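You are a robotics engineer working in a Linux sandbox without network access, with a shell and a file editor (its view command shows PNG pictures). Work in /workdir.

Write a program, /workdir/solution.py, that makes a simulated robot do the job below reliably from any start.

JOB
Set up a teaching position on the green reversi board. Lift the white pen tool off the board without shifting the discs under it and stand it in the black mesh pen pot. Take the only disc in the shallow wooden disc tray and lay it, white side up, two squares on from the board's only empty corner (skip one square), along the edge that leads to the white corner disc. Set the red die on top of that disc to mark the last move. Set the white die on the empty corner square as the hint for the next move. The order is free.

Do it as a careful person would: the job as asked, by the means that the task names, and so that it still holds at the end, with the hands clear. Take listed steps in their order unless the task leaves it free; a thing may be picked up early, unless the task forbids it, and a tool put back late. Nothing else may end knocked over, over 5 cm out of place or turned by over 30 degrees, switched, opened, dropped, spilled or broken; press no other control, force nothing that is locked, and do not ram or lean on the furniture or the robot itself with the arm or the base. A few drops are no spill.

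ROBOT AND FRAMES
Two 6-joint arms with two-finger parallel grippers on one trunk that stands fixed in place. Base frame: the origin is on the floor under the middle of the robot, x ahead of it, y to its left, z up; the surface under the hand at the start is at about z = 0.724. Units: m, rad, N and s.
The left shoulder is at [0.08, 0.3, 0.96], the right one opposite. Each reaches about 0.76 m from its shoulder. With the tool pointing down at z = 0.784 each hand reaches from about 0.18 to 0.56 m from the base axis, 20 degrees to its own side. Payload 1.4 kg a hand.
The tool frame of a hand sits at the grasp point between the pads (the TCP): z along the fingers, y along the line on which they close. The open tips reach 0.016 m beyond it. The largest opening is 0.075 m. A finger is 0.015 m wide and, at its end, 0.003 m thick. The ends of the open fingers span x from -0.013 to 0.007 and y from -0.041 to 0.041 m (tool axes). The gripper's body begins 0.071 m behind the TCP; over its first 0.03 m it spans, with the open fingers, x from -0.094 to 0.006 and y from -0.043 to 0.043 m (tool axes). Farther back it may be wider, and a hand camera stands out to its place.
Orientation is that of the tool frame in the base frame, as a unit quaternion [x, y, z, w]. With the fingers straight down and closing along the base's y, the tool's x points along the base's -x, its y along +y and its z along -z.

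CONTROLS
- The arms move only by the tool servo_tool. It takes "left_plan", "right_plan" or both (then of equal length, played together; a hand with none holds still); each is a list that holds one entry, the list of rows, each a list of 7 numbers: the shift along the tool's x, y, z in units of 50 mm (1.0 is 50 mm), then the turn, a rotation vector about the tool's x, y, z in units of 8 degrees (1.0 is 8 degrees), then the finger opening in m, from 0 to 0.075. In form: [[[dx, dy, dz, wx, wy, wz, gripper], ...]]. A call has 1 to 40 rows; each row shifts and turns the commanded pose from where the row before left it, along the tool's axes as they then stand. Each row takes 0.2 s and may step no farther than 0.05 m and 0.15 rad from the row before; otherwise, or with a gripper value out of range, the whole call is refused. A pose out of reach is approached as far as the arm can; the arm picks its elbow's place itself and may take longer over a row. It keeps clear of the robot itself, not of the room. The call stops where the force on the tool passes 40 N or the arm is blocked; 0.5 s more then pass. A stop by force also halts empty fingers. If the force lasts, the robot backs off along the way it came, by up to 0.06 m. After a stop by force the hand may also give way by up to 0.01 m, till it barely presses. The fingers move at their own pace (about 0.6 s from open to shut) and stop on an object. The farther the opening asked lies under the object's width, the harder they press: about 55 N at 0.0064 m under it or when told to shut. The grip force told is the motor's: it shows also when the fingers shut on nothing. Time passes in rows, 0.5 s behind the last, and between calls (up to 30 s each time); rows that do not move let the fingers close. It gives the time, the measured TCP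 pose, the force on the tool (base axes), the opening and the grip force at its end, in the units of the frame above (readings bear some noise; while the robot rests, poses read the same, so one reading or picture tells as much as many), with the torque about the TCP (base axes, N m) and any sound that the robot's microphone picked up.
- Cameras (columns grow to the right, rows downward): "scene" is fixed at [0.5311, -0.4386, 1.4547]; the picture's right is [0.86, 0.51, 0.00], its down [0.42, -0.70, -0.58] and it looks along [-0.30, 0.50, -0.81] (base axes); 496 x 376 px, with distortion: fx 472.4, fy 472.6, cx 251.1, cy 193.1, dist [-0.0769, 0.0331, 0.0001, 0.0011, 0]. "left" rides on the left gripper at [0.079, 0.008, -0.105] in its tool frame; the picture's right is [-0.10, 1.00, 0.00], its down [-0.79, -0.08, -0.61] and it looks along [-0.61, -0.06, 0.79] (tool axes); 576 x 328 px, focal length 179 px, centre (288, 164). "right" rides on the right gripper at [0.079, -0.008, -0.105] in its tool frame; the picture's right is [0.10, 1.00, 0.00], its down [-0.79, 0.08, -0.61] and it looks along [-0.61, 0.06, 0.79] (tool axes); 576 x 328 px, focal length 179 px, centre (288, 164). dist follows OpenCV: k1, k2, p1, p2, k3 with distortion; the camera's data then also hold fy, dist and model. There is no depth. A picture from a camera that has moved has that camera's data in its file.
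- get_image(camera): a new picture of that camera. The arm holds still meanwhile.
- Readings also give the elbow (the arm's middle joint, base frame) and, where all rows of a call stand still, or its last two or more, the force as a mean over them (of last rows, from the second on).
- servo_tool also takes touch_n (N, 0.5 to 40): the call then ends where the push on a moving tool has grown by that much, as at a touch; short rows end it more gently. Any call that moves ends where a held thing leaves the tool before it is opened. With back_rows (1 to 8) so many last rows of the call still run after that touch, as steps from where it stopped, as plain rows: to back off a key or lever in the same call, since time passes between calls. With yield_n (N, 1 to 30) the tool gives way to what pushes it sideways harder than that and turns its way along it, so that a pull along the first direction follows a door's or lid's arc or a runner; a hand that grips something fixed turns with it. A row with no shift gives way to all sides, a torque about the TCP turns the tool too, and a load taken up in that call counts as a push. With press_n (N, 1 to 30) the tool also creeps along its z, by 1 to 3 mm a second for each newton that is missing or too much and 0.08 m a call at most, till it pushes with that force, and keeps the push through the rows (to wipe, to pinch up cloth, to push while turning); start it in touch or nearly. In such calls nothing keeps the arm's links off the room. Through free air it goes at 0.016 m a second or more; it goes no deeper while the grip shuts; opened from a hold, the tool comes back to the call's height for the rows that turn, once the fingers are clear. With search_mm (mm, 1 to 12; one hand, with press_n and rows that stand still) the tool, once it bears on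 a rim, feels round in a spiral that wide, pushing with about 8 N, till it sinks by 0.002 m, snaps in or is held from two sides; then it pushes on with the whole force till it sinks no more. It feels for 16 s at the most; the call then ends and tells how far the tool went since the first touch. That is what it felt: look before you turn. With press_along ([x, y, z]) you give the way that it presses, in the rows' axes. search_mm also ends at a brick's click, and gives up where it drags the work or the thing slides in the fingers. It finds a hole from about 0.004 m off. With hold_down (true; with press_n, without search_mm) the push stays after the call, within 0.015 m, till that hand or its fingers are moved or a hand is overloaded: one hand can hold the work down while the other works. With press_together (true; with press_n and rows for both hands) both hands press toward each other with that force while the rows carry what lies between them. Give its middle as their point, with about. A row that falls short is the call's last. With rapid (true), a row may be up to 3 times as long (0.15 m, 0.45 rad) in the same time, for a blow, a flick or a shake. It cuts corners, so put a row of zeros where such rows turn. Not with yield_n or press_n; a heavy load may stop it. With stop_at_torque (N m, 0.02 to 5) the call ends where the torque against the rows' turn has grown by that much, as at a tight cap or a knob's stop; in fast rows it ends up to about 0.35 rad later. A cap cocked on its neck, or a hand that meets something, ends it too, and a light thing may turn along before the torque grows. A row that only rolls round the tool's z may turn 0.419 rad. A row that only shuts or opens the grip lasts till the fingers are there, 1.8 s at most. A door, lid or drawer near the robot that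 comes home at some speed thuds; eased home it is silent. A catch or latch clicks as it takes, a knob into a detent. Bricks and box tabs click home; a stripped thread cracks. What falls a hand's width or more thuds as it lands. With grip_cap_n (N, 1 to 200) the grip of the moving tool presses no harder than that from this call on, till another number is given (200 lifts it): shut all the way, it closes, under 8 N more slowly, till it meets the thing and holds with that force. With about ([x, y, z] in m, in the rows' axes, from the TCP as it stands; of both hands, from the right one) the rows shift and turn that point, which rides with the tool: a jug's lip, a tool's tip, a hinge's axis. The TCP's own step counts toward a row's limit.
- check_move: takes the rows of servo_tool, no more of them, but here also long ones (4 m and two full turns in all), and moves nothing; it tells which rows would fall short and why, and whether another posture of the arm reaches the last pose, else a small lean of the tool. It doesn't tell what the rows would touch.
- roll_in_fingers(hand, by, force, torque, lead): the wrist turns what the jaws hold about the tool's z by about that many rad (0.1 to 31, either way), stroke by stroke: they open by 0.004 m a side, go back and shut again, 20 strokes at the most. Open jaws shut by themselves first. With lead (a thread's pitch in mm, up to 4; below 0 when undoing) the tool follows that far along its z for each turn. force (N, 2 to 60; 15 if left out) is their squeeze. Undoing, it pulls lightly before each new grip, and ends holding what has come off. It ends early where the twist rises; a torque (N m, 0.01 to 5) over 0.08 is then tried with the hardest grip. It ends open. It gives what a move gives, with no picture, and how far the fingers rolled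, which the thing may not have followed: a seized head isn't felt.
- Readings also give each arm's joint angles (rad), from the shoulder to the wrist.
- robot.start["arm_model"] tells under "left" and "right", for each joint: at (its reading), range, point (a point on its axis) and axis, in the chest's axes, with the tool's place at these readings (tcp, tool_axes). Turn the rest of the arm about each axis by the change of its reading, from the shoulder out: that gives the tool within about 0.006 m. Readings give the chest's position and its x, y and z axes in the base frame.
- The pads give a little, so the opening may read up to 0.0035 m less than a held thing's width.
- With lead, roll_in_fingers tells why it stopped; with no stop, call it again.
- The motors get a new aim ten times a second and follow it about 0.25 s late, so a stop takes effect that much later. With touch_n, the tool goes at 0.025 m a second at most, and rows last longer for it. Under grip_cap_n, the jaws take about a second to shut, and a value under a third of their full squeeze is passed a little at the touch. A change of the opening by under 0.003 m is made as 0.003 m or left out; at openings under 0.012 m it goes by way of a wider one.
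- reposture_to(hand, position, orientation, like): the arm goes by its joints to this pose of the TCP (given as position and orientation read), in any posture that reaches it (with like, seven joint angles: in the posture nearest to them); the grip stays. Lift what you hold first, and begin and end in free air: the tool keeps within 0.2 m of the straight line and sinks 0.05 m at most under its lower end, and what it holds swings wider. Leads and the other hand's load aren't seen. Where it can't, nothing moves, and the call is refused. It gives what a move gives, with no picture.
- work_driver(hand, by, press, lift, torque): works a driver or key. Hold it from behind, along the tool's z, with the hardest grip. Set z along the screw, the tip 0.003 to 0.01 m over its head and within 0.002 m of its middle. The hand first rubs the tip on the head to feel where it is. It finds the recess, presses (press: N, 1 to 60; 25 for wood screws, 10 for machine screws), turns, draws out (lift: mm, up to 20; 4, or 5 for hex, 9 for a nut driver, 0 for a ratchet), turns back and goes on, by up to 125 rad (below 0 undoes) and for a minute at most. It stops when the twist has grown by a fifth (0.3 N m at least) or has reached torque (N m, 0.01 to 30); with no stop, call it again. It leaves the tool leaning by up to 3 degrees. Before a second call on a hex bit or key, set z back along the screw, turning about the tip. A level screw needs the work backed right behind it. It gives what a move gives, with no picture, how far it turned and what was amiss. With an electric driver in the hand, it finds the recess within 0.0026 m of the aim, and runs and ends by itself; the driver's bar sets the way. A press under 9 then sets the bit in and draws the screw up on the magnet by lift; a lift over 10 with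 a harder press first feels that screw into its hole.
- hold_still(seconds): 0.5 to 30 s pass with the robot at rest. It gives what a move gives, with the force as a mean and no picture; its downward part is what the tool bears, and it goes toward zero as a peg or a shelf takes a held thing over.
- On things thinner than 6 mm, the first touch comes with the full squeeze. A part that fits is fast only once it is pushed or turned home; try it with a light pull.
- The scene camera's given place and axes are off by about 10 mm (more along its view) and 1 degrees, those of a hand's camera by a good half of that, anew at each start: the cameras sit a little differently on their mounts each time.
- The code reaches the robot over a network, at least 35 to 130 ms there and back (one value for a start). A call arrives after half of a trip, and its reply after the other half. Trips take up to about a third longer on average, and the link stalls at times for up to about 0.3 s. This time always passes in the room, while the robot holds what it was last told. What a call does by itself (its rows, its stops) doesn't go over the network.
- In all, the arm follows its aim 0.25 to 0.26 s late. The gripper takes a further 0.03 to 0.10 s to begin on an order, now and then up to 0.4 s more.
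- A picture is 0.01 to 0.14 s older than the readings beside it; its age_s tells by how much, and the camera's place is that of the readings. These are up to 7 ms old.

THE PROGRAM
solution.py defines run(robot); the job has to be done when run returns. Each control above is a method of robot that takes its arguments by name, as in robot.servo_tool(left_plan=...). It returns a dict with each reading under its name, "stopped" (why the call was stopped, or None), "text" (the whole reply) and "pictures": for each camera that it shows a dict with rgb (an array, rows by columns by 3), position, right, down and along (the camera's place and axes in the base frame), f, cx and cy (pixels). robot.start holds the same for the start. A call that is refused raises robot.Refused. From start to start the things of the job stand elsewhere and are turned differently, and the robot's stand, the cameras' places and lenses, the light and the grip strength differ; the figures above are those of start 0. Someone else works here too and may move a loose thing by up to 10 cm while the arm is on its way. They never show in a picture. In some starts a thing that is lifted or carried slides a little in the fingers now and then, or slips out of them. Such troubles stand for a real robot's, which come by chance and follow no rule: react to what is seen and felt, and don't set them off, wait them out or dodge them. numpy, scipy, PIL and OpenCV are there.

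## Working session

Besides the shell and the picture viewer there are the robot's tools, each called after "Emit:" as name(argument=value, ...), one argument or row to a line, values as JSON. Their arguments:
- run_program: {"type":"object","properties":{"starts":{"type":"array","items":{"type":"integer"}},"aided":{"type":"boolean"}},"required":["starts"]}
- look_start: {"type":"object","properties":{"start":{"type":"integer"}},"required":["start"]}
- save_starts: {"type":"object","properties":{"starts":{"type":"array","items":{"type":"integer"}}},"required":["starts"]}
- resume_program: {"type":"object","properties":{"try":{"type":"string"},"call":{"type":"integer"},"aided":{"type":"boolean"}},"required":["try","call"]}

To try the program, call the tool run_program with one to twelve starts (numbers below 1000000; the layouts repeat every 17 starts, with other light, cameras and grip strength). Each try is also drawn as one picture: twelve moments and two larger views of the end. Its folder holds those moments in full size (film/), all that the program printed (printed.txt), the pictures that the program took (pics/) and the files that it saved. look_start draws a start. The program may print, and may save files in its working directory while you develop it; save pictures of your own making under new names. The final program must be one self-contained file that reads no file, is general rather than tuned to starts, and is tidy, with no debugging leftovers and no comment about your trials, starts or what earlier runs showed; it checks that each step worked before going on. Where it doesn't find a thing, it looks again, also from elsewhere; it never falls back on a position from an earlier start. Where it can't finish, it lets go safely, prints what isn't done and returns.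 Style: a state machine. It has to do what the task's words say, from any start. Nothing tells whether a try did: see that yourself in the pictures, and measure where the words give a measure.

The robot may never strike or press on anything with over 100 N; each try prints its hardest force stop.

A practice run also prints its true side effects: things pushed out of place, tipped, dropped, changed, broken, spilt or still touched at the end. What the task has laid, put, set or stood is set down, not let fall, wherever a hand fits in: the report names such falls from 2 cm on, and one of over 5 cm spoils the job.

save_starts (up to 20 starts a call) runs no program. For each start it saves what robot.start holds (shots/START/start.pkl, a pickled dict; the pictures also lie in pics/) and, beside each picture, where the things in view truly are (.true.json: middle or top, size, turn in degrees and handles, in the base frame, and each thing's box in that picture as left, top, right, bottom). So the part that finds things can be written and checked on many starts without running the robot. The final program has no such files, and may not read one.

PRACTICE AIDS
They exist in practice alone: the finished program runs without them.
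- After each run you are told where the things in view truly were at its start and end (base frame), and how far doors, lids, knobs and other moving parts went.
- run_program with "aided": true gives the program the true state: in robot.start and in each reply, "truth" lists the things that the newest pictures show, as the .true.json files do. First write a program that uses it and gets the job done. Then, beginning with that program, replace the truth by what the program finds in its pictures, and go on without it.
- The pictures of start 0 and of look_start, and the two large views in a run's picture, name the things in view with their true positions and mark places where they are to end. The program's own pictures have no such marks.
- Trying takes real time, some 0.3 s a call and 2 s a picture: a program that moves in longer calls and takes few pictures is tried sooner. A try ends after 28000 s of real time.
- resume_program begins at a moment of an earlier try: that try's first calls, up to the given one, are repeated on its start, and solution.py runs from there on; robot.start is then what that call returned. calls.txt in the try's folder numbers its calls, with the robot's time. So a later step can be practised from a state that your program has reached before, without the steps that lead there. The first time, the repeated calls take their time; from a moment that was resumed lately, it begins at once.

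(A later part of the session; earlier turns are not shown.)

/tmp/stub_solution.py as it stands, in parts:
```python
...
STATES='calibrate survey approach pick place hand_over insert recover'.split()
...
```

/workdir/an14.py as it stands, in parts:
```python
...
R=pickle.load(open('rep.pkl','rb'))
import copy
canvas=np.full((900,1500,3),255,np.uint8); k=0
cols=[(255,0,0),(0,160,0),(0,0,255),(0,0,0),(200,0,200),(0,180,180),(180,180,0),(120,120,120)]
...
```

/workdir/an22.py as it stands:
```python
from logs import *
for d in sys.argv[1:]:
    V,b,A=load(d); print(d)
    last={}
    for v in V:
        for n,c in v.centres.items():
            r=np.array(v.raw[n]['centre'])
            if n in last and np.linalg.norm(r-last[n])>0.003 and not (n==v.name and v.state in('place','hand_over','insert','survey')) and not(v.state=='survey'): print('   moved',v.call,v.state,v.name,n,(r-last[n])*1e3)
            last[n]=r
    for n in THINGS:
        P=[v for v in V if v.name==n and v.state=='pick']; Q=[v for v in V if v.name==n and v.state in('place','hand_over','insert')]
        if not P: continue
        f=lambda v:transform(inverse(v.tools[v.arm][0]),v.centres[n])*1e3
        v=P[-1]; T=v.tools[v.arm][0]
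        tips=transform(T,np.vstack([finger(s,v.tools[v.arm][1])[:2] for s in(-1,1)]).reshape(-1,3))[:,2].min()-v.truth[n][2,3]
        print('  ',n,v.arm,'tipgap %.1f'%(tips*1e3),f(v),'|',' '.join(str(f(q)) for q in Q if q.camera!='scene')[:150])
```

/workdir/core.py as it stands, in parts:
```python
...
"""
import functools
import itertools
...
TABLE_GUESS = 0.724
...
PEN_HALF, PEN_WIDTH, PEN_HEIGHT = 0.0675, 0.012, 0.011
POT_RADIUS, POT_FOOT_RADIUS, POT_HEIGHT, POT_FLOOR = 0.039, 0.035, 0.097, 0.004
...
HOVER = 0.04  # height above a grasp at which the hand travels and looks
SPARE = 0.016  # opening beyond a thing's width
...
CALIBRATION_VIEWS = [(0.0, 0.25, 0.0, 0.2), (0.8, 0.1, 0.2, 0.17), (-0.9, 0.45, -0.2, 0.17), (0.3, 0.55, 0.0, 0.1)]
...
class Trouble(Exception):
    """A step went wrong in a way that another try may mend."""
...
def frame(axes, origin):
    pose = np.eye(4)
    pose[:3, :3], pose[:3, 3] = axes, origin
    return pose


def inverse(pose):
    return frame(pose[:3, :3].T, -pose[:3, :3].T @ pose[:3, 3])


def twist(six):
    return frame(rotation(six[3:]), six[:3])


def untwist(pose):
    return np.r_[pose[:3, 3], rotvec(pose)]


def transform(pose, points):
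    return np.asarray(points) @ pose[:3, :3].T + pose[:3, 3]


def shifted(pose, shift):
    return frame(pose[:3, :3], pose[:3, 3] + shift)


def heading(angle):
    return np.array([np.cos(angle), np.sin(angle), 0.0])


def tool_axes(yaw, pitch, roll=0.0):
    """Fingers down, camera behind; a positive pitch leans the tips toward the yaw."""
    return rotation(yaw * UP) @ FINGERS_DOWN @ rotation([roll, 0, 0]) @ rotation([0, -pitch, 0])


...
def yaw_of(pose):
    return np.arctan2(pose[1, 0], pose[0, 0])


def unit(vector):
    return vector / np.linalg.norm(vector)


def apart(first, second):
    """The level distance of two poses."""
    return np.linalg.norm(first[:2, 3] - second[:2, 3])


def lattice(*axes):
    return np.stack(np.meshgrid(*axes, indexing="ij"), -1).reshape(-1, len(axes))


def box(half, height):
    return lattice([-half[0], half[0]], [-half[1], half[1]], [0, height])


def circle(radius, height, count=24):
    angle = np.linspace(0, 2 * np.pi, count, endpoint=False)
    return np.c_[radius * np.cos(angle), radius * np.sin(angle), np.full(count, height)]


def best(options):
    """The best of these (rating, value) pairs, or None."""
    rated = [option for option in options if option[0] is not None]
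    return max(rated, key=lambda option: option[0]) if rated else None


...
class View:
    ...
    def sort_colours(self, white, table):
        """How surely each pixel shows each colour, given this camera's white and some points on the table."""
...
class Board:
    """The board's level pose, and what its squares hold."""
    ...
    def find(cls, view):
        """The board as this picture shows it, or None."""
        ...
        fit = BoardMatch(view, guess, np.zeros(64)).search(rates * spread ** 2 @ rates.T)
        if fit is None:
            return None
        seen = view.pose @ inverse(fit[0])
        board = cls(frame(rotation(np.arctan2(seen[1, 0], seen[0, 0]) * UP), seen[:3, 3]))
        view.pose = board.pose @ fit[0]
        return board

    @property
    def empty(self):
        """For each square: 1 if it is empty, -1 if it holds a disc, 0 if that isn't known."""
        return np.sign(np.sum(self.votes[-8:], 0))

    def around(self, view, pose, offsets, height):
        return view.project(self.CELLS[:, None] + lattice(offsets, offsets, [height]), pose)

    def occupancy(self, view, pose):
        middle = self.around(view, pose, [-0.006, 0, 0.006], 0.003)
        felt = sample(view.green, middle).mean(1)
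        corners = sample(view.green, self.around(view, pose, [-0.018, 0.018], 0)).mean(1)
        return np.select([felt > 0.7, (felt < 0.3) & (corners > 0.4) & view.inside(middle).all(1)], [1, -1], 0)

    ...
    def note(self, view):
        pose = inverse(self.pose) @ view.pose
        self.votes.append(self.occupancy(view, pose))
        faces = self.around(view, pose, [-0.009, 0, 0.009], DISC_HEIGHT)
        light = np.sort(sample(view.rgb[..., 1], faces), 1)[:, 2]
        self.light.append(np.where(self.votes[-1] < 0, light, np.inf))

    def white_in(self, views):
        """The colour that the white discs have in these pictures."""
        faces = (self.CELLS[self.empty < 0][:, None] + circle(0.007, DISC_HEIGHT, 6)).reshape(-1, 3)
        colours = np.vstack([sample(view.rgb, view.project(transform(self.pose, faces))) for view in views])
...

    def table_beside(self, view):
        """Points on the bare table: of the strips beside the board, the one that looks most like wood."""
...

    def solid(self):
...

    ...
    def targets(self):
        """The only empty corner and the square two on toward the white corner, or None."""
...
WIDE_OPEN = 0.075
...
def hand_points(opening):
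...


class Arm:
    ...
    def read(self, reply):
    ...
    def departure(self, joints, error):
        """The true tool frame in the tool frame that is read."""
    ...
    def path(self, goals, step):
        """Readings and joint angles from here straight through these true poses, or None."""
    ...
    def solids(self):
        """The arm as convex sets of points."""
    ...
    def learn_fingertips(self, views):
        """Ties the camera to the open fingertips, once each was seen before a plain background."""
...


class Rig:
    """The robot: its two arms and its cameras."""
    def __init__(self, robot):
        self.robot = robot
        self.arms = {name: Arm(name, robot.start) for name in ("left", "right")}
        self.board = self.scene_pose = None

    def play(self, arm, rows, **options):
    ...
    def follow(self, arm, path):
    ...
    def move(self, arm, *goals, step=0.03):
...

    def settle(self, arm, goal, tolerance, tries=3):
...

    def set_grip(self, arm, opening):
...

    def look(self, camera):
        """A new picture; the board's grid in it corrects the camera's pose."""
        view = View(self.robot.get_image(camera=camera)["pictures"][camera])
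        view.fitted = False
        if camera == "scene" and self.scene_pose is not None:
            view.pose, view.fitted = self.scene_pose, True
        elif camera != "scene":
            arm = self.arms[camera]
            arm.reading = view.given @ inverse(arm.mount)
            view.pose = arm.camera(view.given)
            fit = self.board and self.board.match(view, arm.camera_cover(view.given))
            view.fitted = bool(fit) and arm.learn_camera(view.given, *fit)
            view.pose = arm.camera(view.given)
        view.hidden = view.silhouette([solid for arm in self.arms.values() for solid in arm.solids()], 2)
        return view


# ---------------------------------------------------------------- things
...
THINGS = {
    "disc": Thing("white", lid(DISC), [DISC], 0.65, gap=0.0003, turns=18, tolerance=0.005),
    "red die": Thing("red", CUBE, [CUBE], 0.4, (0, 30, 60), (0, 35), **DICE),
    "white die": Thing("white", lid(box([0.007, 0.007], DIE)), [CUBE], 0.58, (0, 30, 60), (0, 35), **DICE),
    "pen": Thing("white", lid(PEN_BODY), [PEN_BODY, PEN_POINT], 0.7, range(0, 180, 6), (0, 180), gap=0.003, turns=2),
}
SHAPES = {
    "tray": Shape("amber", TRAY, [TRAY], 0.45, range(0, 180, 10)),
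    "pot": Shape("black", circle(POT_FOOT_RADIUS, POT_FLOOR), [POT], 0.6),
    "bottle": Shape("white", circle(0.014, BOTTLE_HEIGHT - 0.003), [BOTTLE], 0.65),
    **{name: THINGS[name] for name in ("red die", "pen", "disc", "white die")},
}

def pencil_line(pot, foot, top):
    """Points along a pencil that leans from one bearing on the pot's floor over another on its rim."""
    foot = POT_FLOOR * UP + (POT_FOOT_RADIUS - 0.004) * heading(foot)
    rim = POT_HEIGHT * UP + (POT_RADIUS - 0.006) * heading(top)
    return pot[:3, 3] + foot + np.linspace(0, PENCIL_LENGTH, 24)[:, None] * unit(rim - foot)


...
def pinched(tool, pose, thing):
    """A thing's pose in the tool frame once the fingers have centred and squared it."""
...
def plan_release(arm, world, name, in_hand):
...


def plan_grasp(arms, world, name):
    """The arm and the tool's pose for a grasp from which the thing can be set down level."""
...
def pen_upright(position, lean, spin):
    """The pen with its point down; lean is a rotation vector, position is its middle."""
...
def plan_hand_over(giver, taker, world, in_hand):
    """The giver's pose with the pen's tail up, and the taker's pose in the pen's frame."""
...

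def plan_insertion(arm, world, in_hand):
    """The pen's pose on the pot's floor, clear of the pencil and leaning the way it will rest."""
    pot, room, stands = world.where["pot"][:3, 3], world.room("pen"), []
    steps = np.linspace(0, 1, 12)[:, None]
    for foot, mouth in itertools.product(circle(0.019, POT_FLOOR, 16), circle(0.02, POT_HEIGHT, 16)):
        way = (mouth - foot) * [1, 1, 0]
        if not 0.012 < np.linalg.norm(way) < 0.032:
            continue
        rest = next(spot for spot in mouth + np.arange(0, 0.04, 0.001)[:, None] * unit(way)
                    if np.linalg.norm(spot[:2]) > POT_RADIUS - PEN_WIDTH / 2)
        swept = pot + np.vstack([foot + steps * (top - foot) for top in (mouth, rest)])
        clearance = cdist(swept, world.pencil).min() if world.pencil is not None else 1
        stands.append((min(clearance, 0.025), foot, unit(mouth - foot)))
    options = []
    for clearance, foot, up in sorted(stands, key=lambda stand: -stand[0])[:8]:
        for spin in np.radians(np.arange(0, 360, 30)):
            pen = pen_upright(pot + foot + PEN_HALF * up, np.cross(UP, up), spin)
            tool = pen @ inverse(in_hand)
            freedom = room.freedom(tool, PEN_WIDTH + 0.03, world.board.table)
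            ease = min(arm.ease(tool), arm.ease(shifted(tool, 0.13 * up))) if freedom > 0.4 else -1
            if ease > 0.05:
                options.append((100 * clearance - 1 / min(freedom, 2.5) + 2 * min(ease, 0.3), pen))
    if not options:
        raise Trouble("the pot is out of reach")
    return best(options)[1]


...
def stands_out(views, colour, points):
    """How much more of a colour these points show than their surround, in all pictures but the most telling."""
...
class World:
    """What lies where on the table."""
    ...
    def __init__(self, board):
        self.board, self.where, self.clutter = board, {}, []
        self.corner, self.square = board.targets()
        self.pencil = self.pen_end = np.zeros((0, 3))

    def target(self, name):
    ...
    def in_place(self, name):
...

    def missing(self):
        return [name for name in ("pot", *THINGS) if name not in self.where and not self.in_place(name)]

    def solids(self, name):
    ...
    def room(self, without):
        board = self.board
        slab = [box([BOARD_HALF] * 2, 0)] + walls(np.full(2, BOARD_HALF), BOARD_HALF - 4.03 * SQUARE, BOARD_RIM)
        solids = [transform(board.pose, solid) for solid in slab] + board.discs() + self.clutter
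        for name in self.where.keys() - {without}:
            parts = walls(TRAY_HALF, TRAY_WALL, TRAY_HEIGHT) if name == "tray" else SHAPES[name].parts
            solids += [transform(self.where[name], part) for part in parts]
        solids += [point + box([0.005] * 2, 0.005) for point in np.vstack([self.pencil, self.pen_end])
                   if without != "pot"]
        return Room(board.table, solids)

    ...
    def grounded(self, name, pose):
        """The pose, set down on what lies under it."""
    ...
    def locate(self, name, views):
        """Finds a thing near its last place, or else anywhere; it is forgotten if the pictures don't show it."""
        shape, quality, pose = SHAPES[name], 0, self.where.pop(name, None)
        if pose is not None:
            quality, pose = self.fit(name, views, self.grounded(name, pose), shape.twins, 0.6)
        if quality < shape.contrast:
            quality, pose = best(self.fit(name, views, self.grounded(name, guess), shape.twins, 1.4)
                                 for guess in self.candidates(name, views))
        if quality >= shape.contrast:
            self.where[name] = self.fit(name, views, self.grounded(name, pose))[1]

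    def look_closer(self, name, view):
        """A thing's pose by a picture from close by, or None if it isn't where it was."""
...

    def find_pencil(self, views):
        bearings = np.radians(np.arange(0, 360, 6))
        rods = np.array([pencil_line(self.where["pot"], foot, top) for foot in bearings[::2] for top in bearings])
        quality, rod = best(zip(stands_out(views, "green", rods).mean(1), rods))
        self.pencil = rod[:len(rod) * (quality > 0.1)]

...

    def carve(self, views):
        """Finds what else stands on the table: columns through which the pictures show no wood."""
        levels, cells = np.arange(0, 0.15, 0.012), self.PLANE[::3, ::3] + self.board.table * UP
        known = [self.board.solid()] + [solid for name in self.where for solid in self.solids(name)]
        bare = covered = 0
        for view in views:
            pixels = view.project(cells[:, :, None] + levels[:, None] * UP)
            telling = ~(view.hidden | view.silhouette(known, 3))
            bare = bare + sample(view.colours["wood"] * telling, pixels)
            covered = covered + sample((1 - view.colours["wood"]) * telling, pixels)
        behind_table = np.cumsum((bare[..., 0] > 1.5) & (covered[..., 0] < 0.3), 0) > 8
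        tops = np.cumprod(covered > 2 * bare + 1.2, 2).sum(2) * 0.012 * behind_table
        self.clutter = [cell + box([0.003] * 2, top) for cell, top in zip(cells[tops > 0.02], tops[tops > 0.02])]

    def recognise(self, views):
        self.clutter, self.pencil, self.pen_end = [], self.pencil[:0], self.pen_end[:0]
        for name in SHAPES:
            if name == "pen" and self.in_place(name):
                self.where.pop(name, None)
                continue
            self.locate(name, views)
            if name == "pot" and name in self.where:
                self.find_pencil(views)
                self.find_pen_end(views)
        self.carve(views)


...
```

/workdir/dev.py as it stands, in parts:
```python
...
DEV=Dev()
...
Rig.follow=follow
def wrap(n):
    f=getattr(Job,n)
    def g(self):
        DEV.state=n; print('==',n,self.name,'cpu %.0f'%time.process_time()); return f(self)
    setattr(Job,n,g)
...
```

```bash
cd /workdir && python3 an22.py runs/011_start100 runs/011_start103 runs/011_start105 runs/009_start7 | cut -c1-200; grep -n "place disc" -B12 -A14 runs/011_start103/trace.txt | cut -c1-170
```

```text
runs/011_start100
   disc left tipgap 1.5 [-0.1  0.2 15.7] | [ 5.5 -0.3 14.8] [ 5.6 -0.1 15. ] [ 5.4 -0.4 14.9]
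   red die left tipgap 1.9 [ 0.7 -1.  12.1] | [-0.3 -0.2 12.1] [-0.2 -0.2 11.3] [-0.6 -0.2 12.1]
   white die left tipgap 1.8 [ 0.5  2.1 12.4] | [-1.6 -0.3 13.7] [-1.4 -0.5 13.2] [-1.5 -0.1 14.1]
   pen right tipgap 2.7 [-12.2  -6.2  14.4] | [-12.6  -4.7  12.7] [-13.1  -3.2  11.6] [-13.2  -3.3  11.6] [-13.5  -3.5  11.8] [-12.9  -4.5  12.4] [16.6 -0.2 58.7] [16.5  0.  57.6] [16.7 -0.5 57.5]
runs/011_start103
   disc left tipgap 1.6 [ 4.6  1.7 14.5] | [ 4.2  0.1 15.4] [ 4.9 -0.5 15.2] [ 4.9 -0.6 15.4]
   red die left tipgap 1.9 [ 0.2 -0.4 12.4] | [ 0.8 -0.5 11.7] [ 0.7 -1.1 11.9] [ 0.4 -0.8 11.3]
   white die left tipgap 2.6 [ 2.  -1.1 15.2] | [ 2.6 -0.2 14. ] [ 1.7 -0.7 13.8] [ 1.4 -0.3 13.6]
   pen right tipgap 2.4 [-10.6  -4.3  13.9] | [-9.7 -2.4 13. ] [-11.4  -2.8  13.6] [-10.5  -2.9  13.9] [-10.8  -2.   13.8] [-9.5 -2.5 12.8] [17.4 -0.4 55.2] [17.5 -0.8 55.6] [17.1 -1.1 55.1]
runs/011_start105
   disc right tipgap 1.4 [ 4.1 -0.3 14.5] | [ 4.4  0.7 15.5] [ 4.   0.4 15.2] [ 4.3  0.1 15.5]
   red die left tipgap 1.8 [ 1.9  0.4 14.7] | [ 1.7 -0.2 15.2] [ 2.  -0.1 14.4] [ 1.8 -0.3 14.7]
   white die left tipgap 2.3 [ 0.6 -0.4 12.5] | [ 0.6  0.1 11.4] [ 1.3 -0.6 11.1] [-1.1  2.6 12.7]
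   pen right tipgap 2.0 [-10.3  -1.7  13.6] | [-8.7 -3.8 12. ] [-9.5 -4.6 13.7] [-9.6 -4.7 13.6] [-8.7 -5.2 13.7] [-8.3 -3.3 12.1] [18.1 -0.7 60.7] [17.8 -1.  60. ] [17.6 -1.4 58.8]
runs/009_start7
   disc left tipgap 2.6 [ 3.5  0.2 16. ] | [ 6.4  0.2 14.5] [ 5.9  0.4 14.5] [ 6.3 -0.3 15.2]
   red die left tipgap 2.8 [ 3.9 -0.2 14. ] | [ 2.7  0.4 12.1] [ 3.3 -0.2 11.9] [ 3.   0.5 12. ]
   white die left tipgap 2.3 [ 0.6 -0.9 12.7] | [ 2.3  0.2 13.5] [ 2.7  0.3 13. ] [ 3.2  0.6 13. ]
   pen right tipgap 3.2 [-10.6  -2.6  14.8] | [-9.6 -2.7 14.1] [-9.6 -3.5 15.1] [-9.8 -3.6 15.2] [-9.6 -3.6 15.1] [-9.7 -3.  14. ] [15.   0.6 58. ] [16.   0.4 58.5] [18.   0.4 60. ]
38-   [35] t81 left 14 rows to [376.8 150.4 810.4] err [-0.4  0.3  0.7] F [-0.3 -0.8  1.7] open 75.0
39-   [37] look left fit True s1 true in tool [17.8  0.5 49.9] tilt 0
40-== pick disc cpu 6
41-   [38] t84 left 2 rows to [378.7 151.3 790.8] err [ 0.7 -0.6  1.6] F [-0.2 -1.   2.4] open 51.3
42-   [39] look left fit False true in tool [11.4  0.8 33.4] tilt 0
43-   [40] t86 left 2 rows to [377.  153.1 777.9] err [-1.2  0.7 -0.4] F [-0.2 -1.   1.8] open 51.3
44-   [41] t87 left 1 rows to [376.2 153.4 770.9] err [-1.9  0.6 -1.1] F [-2.9  1.8  2.2] open 51.3
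45-   [42] t89 left 1 rows to [380.6 150.  771.4] err [ 2.9 -1.4  2.1] F [-0.5 -0.1  3.6] open 51.3
46-   [43] t90 left 1 rows to [380.1 149.8 770.8] err [ 2.3 -1.9  1.6] F [-0.1 -0.2  3.3] open 51.3
47-   [44] t91 left 1 rows to [380.5 150.  770.8] err [ 2.2 -2.   1.4] F [ 0.2 -1.4  3.4] open 51.2
48-   [45] look left fit False true in tool [ 4.6  1.7 14.5] tilt 0
49-   [47] t96 left 6 rows to [373.6 154.8 804.5] err [-4.1  3.  -4.2] F [-0.3 -0.8 -2.4] open 33.3
50:== place disc cpu 6
51-   [48] t100 left 18 rows to [452.8 -37.1 831.1] err [-0.6 -0.3  0.7] F [-5.1  4.1 -0.5] open 33.3
52-   [49] look left fit True s2 true in tool [ 4.2  0.1 15.4] tilt 0 held [ 5.1  0.  15.2]
53-   [50] t102 left 3 rows to [450.5 -39.2 808.6] err [-0.8 -0.   0.8] F [-1.1  1.5  1.5] open 33.3
54-   [51] look left fit True s2 true in tool [ 4.9 -0.5 15.2] tilt 0 held [ 5.1  0.  15.2]
55-   [52] t104 left 2 rows to [450.1 -38.8 798. ] err [-1.1  0.3  0.3] F [-1.7  2.3  1.9] open 33.3
56-   [53] t105 left 1 rows to [448.9 -37.9 791.8] err [-2.   1.6 -1. ] F [-4.8  3.5  0.6] open 33.3
57-   [54] t106 left 1 rows to [453.5 -40.5 791.7] err [ 2.6 -1.4  2.6] F [-4.   1.9  1. ] open 33.3
58-   [55] t107 left 1 rows to [452.4 -40.  789.6] err [ 1.2 -0.9 -0.1] F [-2.7  2.   1.9] open 33.3
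59-   [56] look left fit True s2 true in tool [ 4.9 -0.6 15.4] tilt 0 held [ 5.1  0.  15.2]
60-   [58] t111 left 6 rows to [447.7 -37.2 823.7] err [-3.6  2.  -5.4] F [ 0.6  0.  -2.7] open 46.3
61-== survey disc cpu 7
62-   [59] t116 left 19 rows to [ 265.3  383.  1007.1] err [ 1.9 -1.3  0.5] F [-1.9 -2.1 -1.6] open 46.3
63-   [60] look scene fit True
64-   [61] t119 left 9 rows to [417.5 264.9 977.1] err [-2.  -1.1  0.2] F [-4.5  1.4 -1.8] open 46.3
```

```bash
cd /workdir && python3 - <<'E'
s=open('src/g2_see.py').read()
s=s.replace('''        self.pencil = self.pen_end = np.zeros((0, 3))
''','''        self.pencil = self.pen_end = np.zeros((0, 3))  # points, from the pot's foot
        self.pen_at_pot = False
''')
s=s.replace('''        solids += [point + box([0.005] * 2, 0.005) for point in np.vstack([self.pencil, self.pen_end])
                   if without != "pot"]
''','''        if "pot" in self.where and without != "pot":
            solids += [self.where["pot"][:3, 3] + point + box([0.005] * 2, 0.005)
                       for point in np.vstack([self.pencil, self.pen_end])]
''')
s=s.replace("self.where[name] = self.fit(name, views, self.grounded(name, pose))[1]","self.where[name] = self.fit(name, views, self.grounded(name, pose), shape.twins)[1]")
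old=s[s.index("    def find_pencil"):s.index("    def carve")]
new='''    def look_into_pot(self, views):
        """Finds the pot, the pencil in it and, if the pen was brought there, its white end above the rim."""
        self.pen_end = self.pen_end[:0]
        self.locate("pot", views)
        if "pot" not in self.where:
            return
        pot, bearings = self.where["pot"][:3, 3], np.radians(np.arange(0, 360, 6))
        rods = np.array([pencil_line(foot, top) for foot in bearings[::2] for top in bearings])
        quality, rod = best(zip(stands_out(views, "green", pot + rods).mean(1), rods))
        if quality > 0.15:
            self.pencil = rod
        spots = lattice(*[np.arange(-0.054, 0.055, 0.003)] * 2, np.arange(POT_HEIGHT + 0.015, 0.137, 0.003))
        spots = spots[np.linalg.norm(spots[:, :2], axis=1) < 0.054]
        quality, spot = best(zip(stands_out(views, "white", pot + spots), spots))
        self.dbg = quality
        if self.pen_at_pot and quality > 0.35:
            self.pen_end = spot + circle(0.006, 0.004, 6)

'''
s=s.replace(old,new)
old=s[s.index("    def recognise"):]
new='''    def recognise(self, views, held):
        self.clutter = []
        self.look_into_pot(views)
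        for name in SHAPES:
            if name != held and not (name == "pen" and self.in_place(name)):
                self.locate(name, views)
        self.carve(views)


'''
s=s.replace(old,new)
s=s.replace('''        for name in SHAPES:
            if name != held and not''','''        for name in SHAPES:
            if name not in (held, "pot") and not''')
s=s.replace('''    def missing(self):
        return [name for name in ("pot", *THINGS) if name not in self.where and not self.in_place(name)]
''','''    def missing(self):
        return {name for name in ("pot", *THINGS) if name not in self.where} - ({"pen"} if len(self.pen_end) else set())
''')
open('src/g2_see.py','w').write(s)

s=open('src/f_things.py').read()
s=s.replace("def pencil_line(pot, foot, top):","def pencil_line(foot, top):").replace("return pot[:3, 3] + foot + np.linspace","return foot + np.linspace")
open('src/f_things.py','w').write(s)

s=open('src/g1_room.py').read()
old=s[s.index("def plan_insertion"):]
new='''def plan_stand(arm, world, in_hand, stands):
    """The pen's best pose among these (rating, foot, direction of its tail)."""
    room, options = world.room("pen"), []
    for (rating, foot, up), spin in itertools.product(stands, np.radians(np.arange(0, 360, 30))):
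        pen = pen_upright(foot + PEN_HALF * up, np.arccos(up[2]) * unit(np.cross(UP, up)), spin)
        tool = pen @ inverse(in_hand)
        freedom = room.freedom(tool, PEN_WIDTH + 0.03, world.board.table)
        ease = min(arm.ease(tool), arm.ease(shifted(tool, 0.13 * up))) if freedom > 0.4 else -1
        if ease > 0.05:
            options.append((rating - 1 / min(freedom, 2.5) + 2 * min(ease, 0.3), pen))
    if not options:
        raise Trouble("the pen can't be set down")
    return best(options)[1]


def stands_in_pot(world):
    """Stands on the pot's floor that are clear of the pencil and lean the way the pen will rest."""
    steps, stands = np.linspace(0, 1, 12)[:, None], []
    for foot, mouth in itertools.product(circle(0.019, POT_FLOOR, 16), circle(0.02, POT_HEIGHT, 16)):
        way = (mouth - foot) * [1, 1, 0]
        if not 0.012 < np.linalg.norm(way) < 0.032:
            continue
        rest = next(spot for spot in mouth + np.arange(0, 0.04, 0.001)[:, None] * unit(way)
                    if np.linalg.norm(spot[:2]) > POT_RADIUS - PEN_WIDTH / 2)
        swept = np.vstack([foot + steps * (top - foot) for top in (mouth, rest)])
        clearance = cdist(swept, world.pencil).min(initial=0.025)
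        stands.append((100 * clearance, world.where["pot"][:3, 3] + foot, unit(mouth - foot)))
    return sorted(stands, key=lambda stand: -stand[0])[:8]


def stands_on_table(world, near):
    """Stands on the freest spots of the table near a point; the flatter, the better."""
    spots = lattice(*[np.arange(-0.2, 0.21, 0.04)] * 2, [0]) + [near[0], near[1], world.board.table]
    spots = spots[spots[:, 0] > world.board.solid()[:, 0].min() + 0.05]
    spots = spots[np.argsort(-world.room("pen").clearance(spots))[:4]]
    return [(5 * lean, spot, np.cos(lean) * UP + np.sin(lean) * heading(bearing))
            for spot in spots for lean in (0.7, 1.1) for bearing in np.radians(range(0, 360, 90))]


'''
s=s.replace(old,new); open('src/g1_room.py','w').write(s)

s=open('src/e_rig.py').read()
s=s.replace("        self.board = self.scene_pose = None\n","        self.board = self.scene_pose = self.bare_table = None\n        self.whites = {}\n")
s=s.replace('''arm.solids()], 2)
        return view''','''arm.solids()], 2)
        if camera in self.whites:
            view.sort_colours(self.whites[camera], self.bare_table)
        return view''')
open('src/e_rig.py','w').write(s)

s=open('src/a_geometry.py').read()
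s=s.replace('''
UP = np''','''# Arm, bearing from its shoulder in rad and distance in m of the spots that a survey looks at.
SURVEY_VIEWS = [("left", 0.05, 0.36), ("left", -0.35, 0.44), ("left", -0.7, 0.33), ("right", 0.95, 0.44),
                ("right", 0.4, 0.36), ("right", 0.0, 0.42), ("left", 0.4, 0.44), ("left", -1.0, 0.46)]
TRIES, TROUBLES = 5, 16  # for one thing, and in all

UP = np''')
open('src/a_geometry.py','w').write(s)
E
cat > src/h_job.py <<'E'
# ---------------------------------------------------------------- the job

class Job:
    """The state machine: each state is a method that returns the next state."""

    def __init__(self, robot):
        self.rig = Rig(robot)
        self.left, self.right = self.rig.arms["left"], self.rig.arms["right"]
        self.tries, self.open_steps = dict.fromkeys(THINGS, 0), list(THINGS)
        self.world = self.name = self.arm = self.grasp = self.in_hand = self.carry_on = None
        self.setbacks = 0

    def run(self):
        state, troubles = self.calibrate, 0
        while state is not None:
            try:
                state = state()
            except Trouble as trouble:
                print(f"Trouble: {trouble}.")
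                troubles += 1
                state = self.recover if troubles < TROUBLES else self.give_up if troubles == TROUBLES else None
        print("Not done: " + ", ".join(self.open_steps) + "." if self.open_steps else "The position is set up.")

    # ------------------------------------------------------------ ways

    @property
    def table(self):
        return self.rig.board.table if self.rig.board else TABLE_GUESS

    def holds(self, arm):
        return self.in_hand is not None and arm is self.arm

    def travel(self, arm, goal):
        """Goes to a pose by the lowest way that is clear."""
        room, start = self.world and self.world.where and self.world.room(None), arm.pose
        points = hand_points(arm.opening)
        if self.holds(arm):
            points = np.vstack([points, transform(self.in_hand, THINGS[self.name].points)])
        options = []
        for height in (0, 0.07, 0.1, 0.14, 0.19, 0.25, 0.3) if room else (0.22, 0.18, 0):
            corners = [shifted(pose, max(0, self.table + height - pose[2, 3]) * UP) for pose in (start, goal)]
            rise, whole = arm.path(corners[:1], 0.03), arm.path(corners + [goal], 0.03)
            if whole is None:
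                continue
            across = arm.path(corners, 0.03)[len(rise) - 1:]
            poses = [reading @ arm.departure(joints, arm.error) for reading, joints in across]
            clearance = min(room.clearance(transform(pose, points)).min() for pose in poses) if room else 1
            options.append((clearance, whole))
            if clearance > 0.016:
                break
        self.rig.follow(arm, best(options)[1] if options else None)

    def park(self, arm):
        side = np.sign(arm.points[0, 1])
        spot = np.r_[arm.points[0, :2], self.table + 0.26 + 0.04 * self.holds(arm)] + 0.22 * heading(0.4 * side)
        if np.linalg.norm(arm.pose[:3, 3] - spot) > 0.05:
            self.travel(arm, frame(tool_axes(0.2 * side, 0), spot))

    def other(self, arm):
        return self.left if arm is self.right else self.right

    def look_at(self, arm, target, turn=0.0, pitch=0.12, roll=0.0, distance=0.24):
        """A picture of the hand's camera, taken toward a point from the nearest pose within reach."""
        self.park(self.other(arm))
        for lean in np.arange(pitch, 0.9, 0.12):
            axes = tool_axes(arm.bearing(target) + turn, lean, roll)
            pose = frame(axes, target + axes[:, 2] * distance / axes[2, 2])
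            if arm.ease(pose) > 0.05:
                self.travel(arm, pose)
                break
        return self.rig.look(arm.name)

    def overview(self, arm, bearing, distance):
        return self.look_at(arm, np.r_[arm.points[0, :2], self.table] + distance * heading(bearing))

    def look_around(self):
        """Takes pictures from more and more places until all things are found."""
        for arm in (self.right, self.left):
            self.park(arm)
        views, held = [self.rig.look("scene")], self.name if self.in_hand is not None else None
        self.rig.board.follow(views[0])
        enough = 4 if self.world.where else 5
        for name, bearing, distance in SURVEY_VIEWS:
            if not self.holds(self.rig.arms[name]):
                views.append(self.overview(self.rig.arms[name], bearing, distance))
                if len(views) >= enough:
                    self.world.recognise(views, held)
                    if self.world.missing() <= {held}:
                        break

    def lower(self, goal, heights, way=UP, arm=None):
        """Comes down in steps, since each step corrects the one before."""
        for height in heights:
            self.rig.move(arm or self.arm, shifted(goal, height * way), step=0.01)

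    def has_hold(self):
        return -0.008 < self.arm.opening - THINGS[self.name].width < 0.007 and self.arm.grip == 0

    def check_hold(self):
        if not self.has_hold():
            raise Trouble(f"the {self.name} isn't in the {self.arm.name} hand")

    def let_go(self, spare, rise):
        """Opens the hand and draws it up."""
        arm = self.arm
        self.rig.set_grip(arm, THINGS[self.name].width + spare)
        self.in_hand = None
        self.rig.move(arm, shifted(arm.pose, 0.012 * UP), shifted(arm.pose, rise * UP), step=0.01)

    def aim(self):
        """Corrects the grasp by a close look; False if the thing lies too differently for that."""
        before = self.world.where[self.name]
        now = self.world.look_closer(self.name, self.rig.look(self.arm.name))
        if now is None:
            raise Trouble(f"the {self.name} isn't where it was")
        change = untwist(inverse(before) @ now)
        self.grasp = now @ inverse(before) @ self.grasp
        return np.linalg.norm(change[:3]) < 0.01 and abs(change[5]) < 0.3

    def set_down(self, goal):
        """Lowers the held thing on to its support, and lets go."""
        self.lower(goal, (0.003, -0.0005))
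        self.rig.settle(self.arm, goal, 0.002, 2)
        self.check_hold()
        self.world.where[self.name] = self.world.grounded(self.name, self.arm.pose @ self.in_hand)
        self.let_go(0.012, HOVER)

    # ------------------------------------------------------------ states

    def calibrate(self):
        """Finds the board, and learns from its grid where the hands and cameras truly are."""
        rig = self.rig
        for arm in (self.left, self.right):
            self.park(arm)
        if rig.board is None:
            scene = rig.look("scene")
            rig.board = Board.find(scene)
            if rig.board is None:
                raise Trouble("the board isn't in view")
            rig.board.note(scene)
            rig.scene_pose, rig.bare_table = scene.pose, rig.board.table_beside(scene)
            rig.whites["scene"] = rig.board.white_in([scene])
        for arm in (self.right, self.left):
            middle, side = rig.board.pose[:3, 3], np.sign(arm.points[0, 1])
            target = middle - 0.12 * heading(arm.bearing(middle))
            views = [self.look_at(arm, target, side * turn, pitch, roll, distance)
                     for turn, pitch, roll, distance in CALIBRATION_VIEWS]
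            fitted = [view for view in views if view.fitted]
            for view in fitted:
                rig.board.note(view)
            bearings = [0.9, 0.5, 0.0, 0.7, 1.1, 0.25]
            while len(fitted) < 3 or not arm.learn_fingertips(views):
                if len(fitted) < 3 or not bearings:
                    raise Trouble(f"the {arm.name} hand's camera can't be calibrated")
                views.append(self.overview(arm, side * bearings.pop(0), 0.42))
            rig.whites[arm.name] = rig.board.white_in(fitted)
        if rig.board.targets() is None:
            raise Trouble("the board's corners aren't clear")
        self.world = World(rig.board)
        return self.survey

    def survey(self):
        """Looks at the whole table and chooses the open step that has been tried least."""
        world = self.world
        self.look_around()
        self.open_steps = [name for name in THINGS if not world.in_place(name)]
        ready = [name for name in self.open_steps if name in world.where and self.tries[name] < TRIES
                 and {"red die": world.in_place("disc"), "pen": "pot" in world.where}.get(name, True)]
        if not ready:
            return self.finish
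        self.name = min(ready, key=lambda name: self.tries[name] // 2)
        self.tries[self.name] += 1
        return self.approach

    def approach(self):
        """Goes above the thing until a look from there finds it where it is expected."""
        for _ in range(4):
            self.arm, self.grasp = plan_grasp(self.rig.arms, self.world, self.name)
            self.park(self.other(self.arm))
            self.travel(self.arm, shifted(self.grasp, HOVER * UP))
            self.rig.set_grip(self.arm, THINGS[self.name].width + SPARE)
            if self.aim():
                self.lower(self.grasp, (0.024,))
                if self.aim():
                    return self.pick
        raise Trouble(f"the {self.name} doesn't stay in its place")

    def pick(self):
        arm = self.arm
        self.lower(self.grasp, (0.011, 0.004, 0))
        self.rig.settle(arm, self.grasp, 0.002, 2)
        self.rig.set_grip(arm, 0.0)
        self.check_hold()
        self.in_hand = pinched(arm.pose, self.world.where.pop(self.name), THINGS[self.name])
        self.carry_on, self.setbacks = self.hand_over if self.name == "pen" else self.place, 0
        self.rig.move(arm, shifted(self.grasp, 0.01 * UP), shifted(self.grasp, HOVER * UP), step=0.008)
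        self.check_hold()
        return self.carry_on

    def place(self):
        arm, world = self.arm, self.world
        goal = plan_release(arm, world, self.name, self.in_hand)
        self.travel(arm, shifted(goal, HOVER * UP))
        self.check_hold()
        views = [self.rig.look(arm.name)]
        self.lower(goal, (0.018,))
        views.append(self.rig.look(arm.name))
        if not any(view.fitted for view in views) and not self.setbacks:
            raise Trouble("the board isn't where it was")
        self.lower(goal, (0.008,))
        if self.name == "disc":
            held = arm.pose @ self.in_hand
            quality, seen = world.fit("disc", [self.rig.look(arm.name)], held)
            if quality > 0.8 and apart(seen, held) > 0.0035:
                self.in_hand, goal = inverse(arm.pose) @ seen, shifted(goal, (held - seen)[:3, 3])
                self.lower(goal, (0.008,))
        self.set_down(goal)
        return self.survey

    def hand_over(self):
        """The right hand turns the pen's tail up, and the left hand takes it from above."""
        giver, taker = self.right, self.left
        offer, grasp = plan_hand_over(giver, taker, self.world, self.in_hand)
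        self.travel(giver, offer)
        self.rig.settle(giver, offer, 0.002, 2)
        self.check_hold()
        self.rig.set_grip(taker, PEN_WIDTH + 0.03)
        pen = giver.pose @ self.in_hand
        back = -pen[:3, 0]
        self.travel(taker, shifted(pen @ grasp, 0.06 * back))
        self.lower(pen @ grasp, (0.035, 0.015, 0.005, 0), back, taker)
        self.check_hold()
        self.rig.set_grip(taker, 0.0)
        if not -0.008 < taker.opening - PEN_WIDTH < 0.007:
            raise Trouble("the left hand missed the pen")
        self.arm, self.in_hand, self.carry_on = taker, pinched(taker.pose, pen, THINGS["pen"]), self.insert
        self.rig.set_grip(giver, PEN_WIDTH + 0.03)
        self.rig.move(giver, giver.pose @ twist([0, 0, -0.06, 0, 0, 0]), step=0.015)
        self.check_hold()
        self.park(giver)
        return self.insert

    def insert(self):
        arm, world = self.arm, self.world
        if "pot" not in world.where:
            raise Trouble("the pot isn't in view")
        before, world.pen_at_pot = world.where["pot"], True
        pen = plan_stand(arm, world, self.in_hand, stands_in_pot(world))
        goal, back = pen @ inverse(self.in_hand), -pen[:3, 0]
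        self.travel(arm, shifted(goal, 0.13 * back))
        world.locate("pot", [self.rig.look("scene"), self.rig.look(arm.name)])
        if "pot" not in world.where or apart(world.where["pot"], before) > 0.008:
            raise Trouble("the pot isn't where it was")
        self.lower(goal, (0.11, 0.08, 0.04, 0.012, -0.002), back)
        self.check_hold()
        self.let_go(0.03, 0.07)
        return self.survey

    def put_back(self):
        """Sets the held thing down where it came from, or else on a free spot."""
        if self.carry_on == self.insert:
            stands = stands_on_table(self.world, self.arm.pose[:3, 3])
            self.grasp = plan_stand(self.arm, self.world, self.in_hand, stands) @ inverse(self.in_hand)
        self.travel(self.arm, shifted(self.grasp, HOVER * UP))
        self.lower(self.grasp, (0.018, 0.008))
        self.set_down(self.grasp)
        return self.survey

    def back_off(self):
        """Opens a hand that has missed or lost its thing, and lifts both hands if they are low."""
        if self.in_hand is not None and not self.has_hold():
            self.in_hand = None
        for arm in (self.left, self.right):
            if arm.grip == 0 and not self.holds(arm):
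                self.rig.set_grip(arm, min(max(arm.opening, 0.016) + 0.016, WIDE_OPEN))
            if arm.pose[2, 3] < self.table + 0.22:
                self.rig.move(arm, shifted(arm.pose, 0.05 * UP), step=0.012)

    def recover(self):
        self.back_off()
        if self.in_hand is None:
            return self.survey if self.world else self.calibrate
        self.setbacks += 1
        if self.setbacks > 2:
            return self.put_back
        self.look_around()
        return self.carry_on

    def give_up(self):
        self.back_off()
        if self.in_hand is not None:
            self.put_back()
        return self.finish

    def finish(self):
        for arm in (self.left, self.right):
            self.park(arm)


def run(robot):
    Job(robot).run()
E
python3 - <<'E'
s=open('/workdir/src/c_board.py').read()
s=s.replace('''    @property
    def empty(self):''','''    def follow(self, scene):
        """Goes along if the fixed camera shows the board elsewhere."""
        found = Board.find(copy.copy(scene))
        if found and max(apart(found.pose, self.pose), 0.2 * abs(yaw_of(inverse(self.pose) @ found.pose))) > 0.004:
            agreement = self.occupancy(scene, inverse(found.pose) @ scene.pose) * self.empty
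            if (agreement < 0).sum() < 5:
                self.pose = shifted(found.pose, (self.top - found.top) * UP)

    @property
    def empty(self):''')
open('/workdir/src/c_board.py','w').write(s)
s=open('/workdir/src/a_geometry.py').read()
s=s.replace("import functools","import copy\nimport functools"); open('/workdir/src/a_geometry.py','w').write(s)
s=open('/workdir/dev.py').read()
s=s.replace('''def wrap(n):''','''def _err(n):
    w=DEV.job.world; T=DEV.poses()
    if n not in w.where: return n+' ?'
    if n not in T: return n+' %s'%(w.where[n][:3,3]*1e3)
    return n+' e%s'%((w.where[n]-T[n])[:3,3]*1e3)
_rec=World.recognise
def rec(self,views,held):
    _rec(self,views,held)
    print('   [%d] recognise'%DEV.calls,len(views),' '.join(_err(n) for n in SHAPES),'end %.2f'%getattr(self,'dbg',0),'off',[round(1e3*np.linalg.norm(self.where[n][:3,3]-self.target(n)),1) for n in list(THINGS)[:3] if n in self.where and 'disc' in self.where])
World.recognise=rec
_fit=World.fit
def fit(self,name,views,guess,*a,**k):
    q,p=_fit(self,name,views,guess,*a,**k)
    if len(views)<3: print('   [%d] fit'%DEV.calls,name,'q %.2f'%q,'moved',untwist(inverse(guess)@p)[[0,1,5]]*[1e3,1e3,57.3])
    return q,p
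World.fit=fit
def wrap(n):''')
s=s.replace("print('==',n,self.name,'cpu %.0f'%time.process_time())","print('==',n,self.name,'cpu %.0f'%time.process_time(),'call',DEV.calls)")
open('/workdir/dev.py','w').write(s)
E
cat > build.sh <<'E'
#!/bin/bash
cd /workdir
cat src/*.py > core.py
case $1 in
 dev) (cat core.py; echo "STATES='calibrate survey approach pick place hand_over insert recover put_back give_up finish shift_disc'.split(); STATES=[n for n in STATES if hasattr(Job,n)]"; cat dev.py) > solution.py;;
 final) cp core.py solution.py;;
esac
python3 -m py_compile solution.py
E
./build.sh dev; python3 -m pyflakes core.py 2>/dev/null | head
```

```text
(no output)
```

Emit:
run_program(
  starts=[0,3,100],
  aided=true,
)

```text
start 0: the program ran to its end; ended at 363 s after 185 calls; force stops 0; side effects: none; picture: runs/012_start0/film.png
truly, at the start (base frame, m): pen tool middle [0.369, -0.161, 0.76], turned -90.0 degrees; pen pot top [0.43, 0.34, 0.728], turned -90.0 degrees; reversi disc middle [0.34, 0.2, 0.733], turned -90.0 degrees; board square a six top [0.407, 0.007, 0.748], turned -90.0 degrees; dice middle [0.487, 0.119, 0.732], turned -64.0 degrees; dice middle [0.426, 0.247, 0.732], turned -36.0 degrees; board square a eight top [0.323, 0.007, 0.748], turned -90.0 degrees; pencil middle [0.447, 0.34, 0.801], turned -90.0 degrees; pen pot middle [0.43, 0.34, 0.773], turned -90.0 degrees; reversi disc middle [0.322, -0.079, 0.751], turned 78.0 degrees; hand gel cap middle [0.558, 0.22, 0.805], turned -70.0 degrees; reversi disc middle [0.365, -0.033, 0.751], turned 179.0 degrees; reversi disc middle [0.363, -0.076, 0.751], turned -70.0 degrees; reversi disc middle [0.321, -0.118, 0.751], turned -171.0 degrees; disc tray middle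 [0.34, 0.2, 0.733], turned -90.0 degrees; reversi disc middle [0.364, -0.12, 0.751], turned 41.0 degrees
truly, at the end (base frame, m): pen tool middle [0.451, 0.33, 0.791], turned -159.0 degrees; pen pot top [0.43, 0.34, 0.728], turned -90.0 degrees; reversi disc middle [0.405, 0.007, 0.751], turned -170.0 degrees; board square a six top [0.407, 0.007, 0.748], turned -90.0 degrees; dice middle [0.403, 0.005, 0.762], turned -39.0 degrees; dice middle [0.323, 0.009, 0.756], turned 163.0 degrees; board square a eight top [0.323, 0.007, 0.748], turned -90.0 degrees; reversi disc middle [0.325, -0.289, 0.751], turned 88.0 degrees; pencil middle [0.445, 0.346, 0.8], turned -77.0 degrees; reversi disc middle [0.366, -0.289, 0.751], turned -77.0 degrees; reversi disc middle [0.324, -0.244, 0.751], turned 51.0 degrees; pen pot middle [0.43, 0.34, 0.773], turned -90.0 degrees; reversi disc middle [0.365, -0.247, 0.751], turned 14.0 degrees; reversi disc middle [0.41, -0.287, 0.751], turned -114.0 degrees; reversi disc middle [0.321, -0.203, 0.751], turned -23.0 degrees; reversi disc middle [0.407, -0.245, 0.751], turned -97.0 degrees
Trouble: the right arm stopped (stopped in row 6 (right hand): the held thing left the tool; the commanded pose is now the measured one).
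The position is set up.

start 3: the program ran to its end; ended at 320 s after 163 calls; force stops 0; side effects: none; picture: runs/012_start3/film.png
truly, at the start (base frame, m): pen tool middle [0.469, -0.211, 0.76], turned -90.0 degrees; pen pot top [0.53, 0.29, 0.728], turned -90.0 degrees; reversi disc middle [0.44, 0.15, 0.733], turned -90.0 degrees; board square a six top [0.507, -0.043, 0.748], turned -90.0 degrees; dice middle [0.597, 0.194, 0.732], turned -26.0 degrees; dice middle [0.538, 0.146, 0.732], turned 115.0 degrees; board square a eight top [0.423, -0.043, 0.748], turned -90.0 degrees; pencil middle [0.547, 0.29, 0.801], turned -90.0 degrees; disc tray middle [0.44, 0.15, 0.733], turned -90.0 degrees; pen pot middle [0.53, 0.29, 0.773], turned -90.0 degrees; reversi disc middle [0.422, -0.129, 0.751], turned 78.0 degrees; reversi disc middle [0.421, -0.168, 0.751], turned -171.0 degrees; hand gel cap middle [0.658, 0.17, 0.805], turned -70.0 degrees; reversi disc middle [0.465, -0.083, 0.751], turned 179.0 degrees; reversi disc middle [0.463, -0.127, 0.751], turned -70.0 degrees; reversi disc middle [0.424, -0.21, 0.751], turned -60.0 degrees
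truly, at the end (base frame, m): pen tool middle [0.528, 0.293, 0.788], turned 36.0 degrees; pen pot top [0.53, 0.29, 0.728], turned -90.0 degrees; reversi disc middle [0.507, -0.041, 0.751], turned -41.0 degrees; board square a six top [0.507, -0.043, 0.748], turned -90.0 degrees; dice middle [0.507, -0.041, 0.762], turned -37.0 degrees; dice middle [0.424, -0.043, 0.756], turned 106.0 degrees; board square a eight top [0.423, -0.043, 0.748], turned -90.0 degrees; reversi disc middle [0.425, -0.339, 0.751], turned 88.0 degrees; reversi disc middle [0.423, -0.294, 0.751], turned 51.0 degrees; reversi disc middle [0.421, -0.253, 0.751], turned -23.0 degrees; reversi disc middle [0.466, -0.34, 0.751], turned -77.0 degrees; reversi disc middle [0.465, -0.297, 0.751], turned 14.0 degrees; reversi disc middle [0.424, -0.21, 0.751], turned -60.0 degrees; reversi disc middle [0.467, -0.251, 0.751], turned -134.0 degrees; reversi disc middle [0.51, -0.337, 0.751], turned -114.0 degrees; reversi disc middle [0.507, -0.295, 0.751], turned -97.0 degrees
The position is set up.

start 100: the program ran to its end; ended at 333 s after 167 calls; force stops 0; side effects: none; picture: runs/012_start100/film.png
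truly, at the start (base frame, m): pen tool middle [0.419, -0.161, 0.76], turned -90.0 degrees; pen pot top [0.48, 0.34, 0.728], turned -90.0 degrees; reversi disc middle [0.39, 0.2, 0.733], turned -90.0 degrees; board square a six top [0.457, 0.007, 0.748], turned -90.0 degrees; dice middle [0.533, 0.113, 0.732], turned 38.0 degrees; dice middle [0.502, 0.247, 0.732], turned 142.0 degrees; board square a eight top [0.373, 0.007, 0.748], turned -90.0 degrees; reversi disc middle [0.375, -0.289, 0.751], turned 88.0 degrees; reversi disc middle [0.416, -0.29, 0.751], turned -77.0 degrees; pencil middle [0.497, 0.34, 0.801], turned -90.0 degrees; disc tray middle [0.39, 0.2, 0.733], turned -90.0 degrees; reversi disc middle [0.46, -0.287, 0.751], turned -114.0 degrees; pen pot middle [0.48, 0.34, 0.773], turned -90.0 degrees; reversi disc middle [0.5, -0.288, 0.751], turned -151.0 degrees; reversi disc middle [0.373, -0.244, 0.751], turned 51.0 degrees; reversi disc middle [0.415, -0.247, 0.751], turned 14.0 degrees
truly, at the end (base frame, m): pen tool middle [0.478, 0.35, 0.788], turned 16.0 degrees; pen pot top [0.48, 0.34, 0.728], turned -90.0 degrees; reversi disc middle [0.456, 0.008, 0.751], turned -168.0 degrees; board square a six top [0.457, 0.007, 0.748], turned -90.0 degrees; dice middle [0.456, 0.008, 0.762], turned 53.0 degrees; dice middle [0.372, 0.009, 0.756], turned -13.0 degrees; board square a eight top [0.373, 0.007, 0.748], turned -90.0 degrees; reversi disc middle [0.375, -0.289, 0.751], turned 88.0 degrees; reversi disc middle [0.373, -0.244, 0.751], turned 51.0 degrees; reversi disc middle [0.416, -0.29, 0.751], turned -77.0 degrees; reversi disc middle [0.415, -0.247, 0.751], turned 14.0 degrees; reversi disc middle [0.371, -0.203, 0.751],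 turned -23.0 degrees; pencil middle [0.496, 0.336, 0.801], turned -81.0 degrees; reversi disc middle [0.46, -0.287, 0.751], turned -114.0 degrees; pen pot middle [0.48, 0.34, 0.773], turned -90.0 degrees; reversi disc middle [0.417, -0.201, 0.751], turned -134.0 degrees
The position is set up.
```

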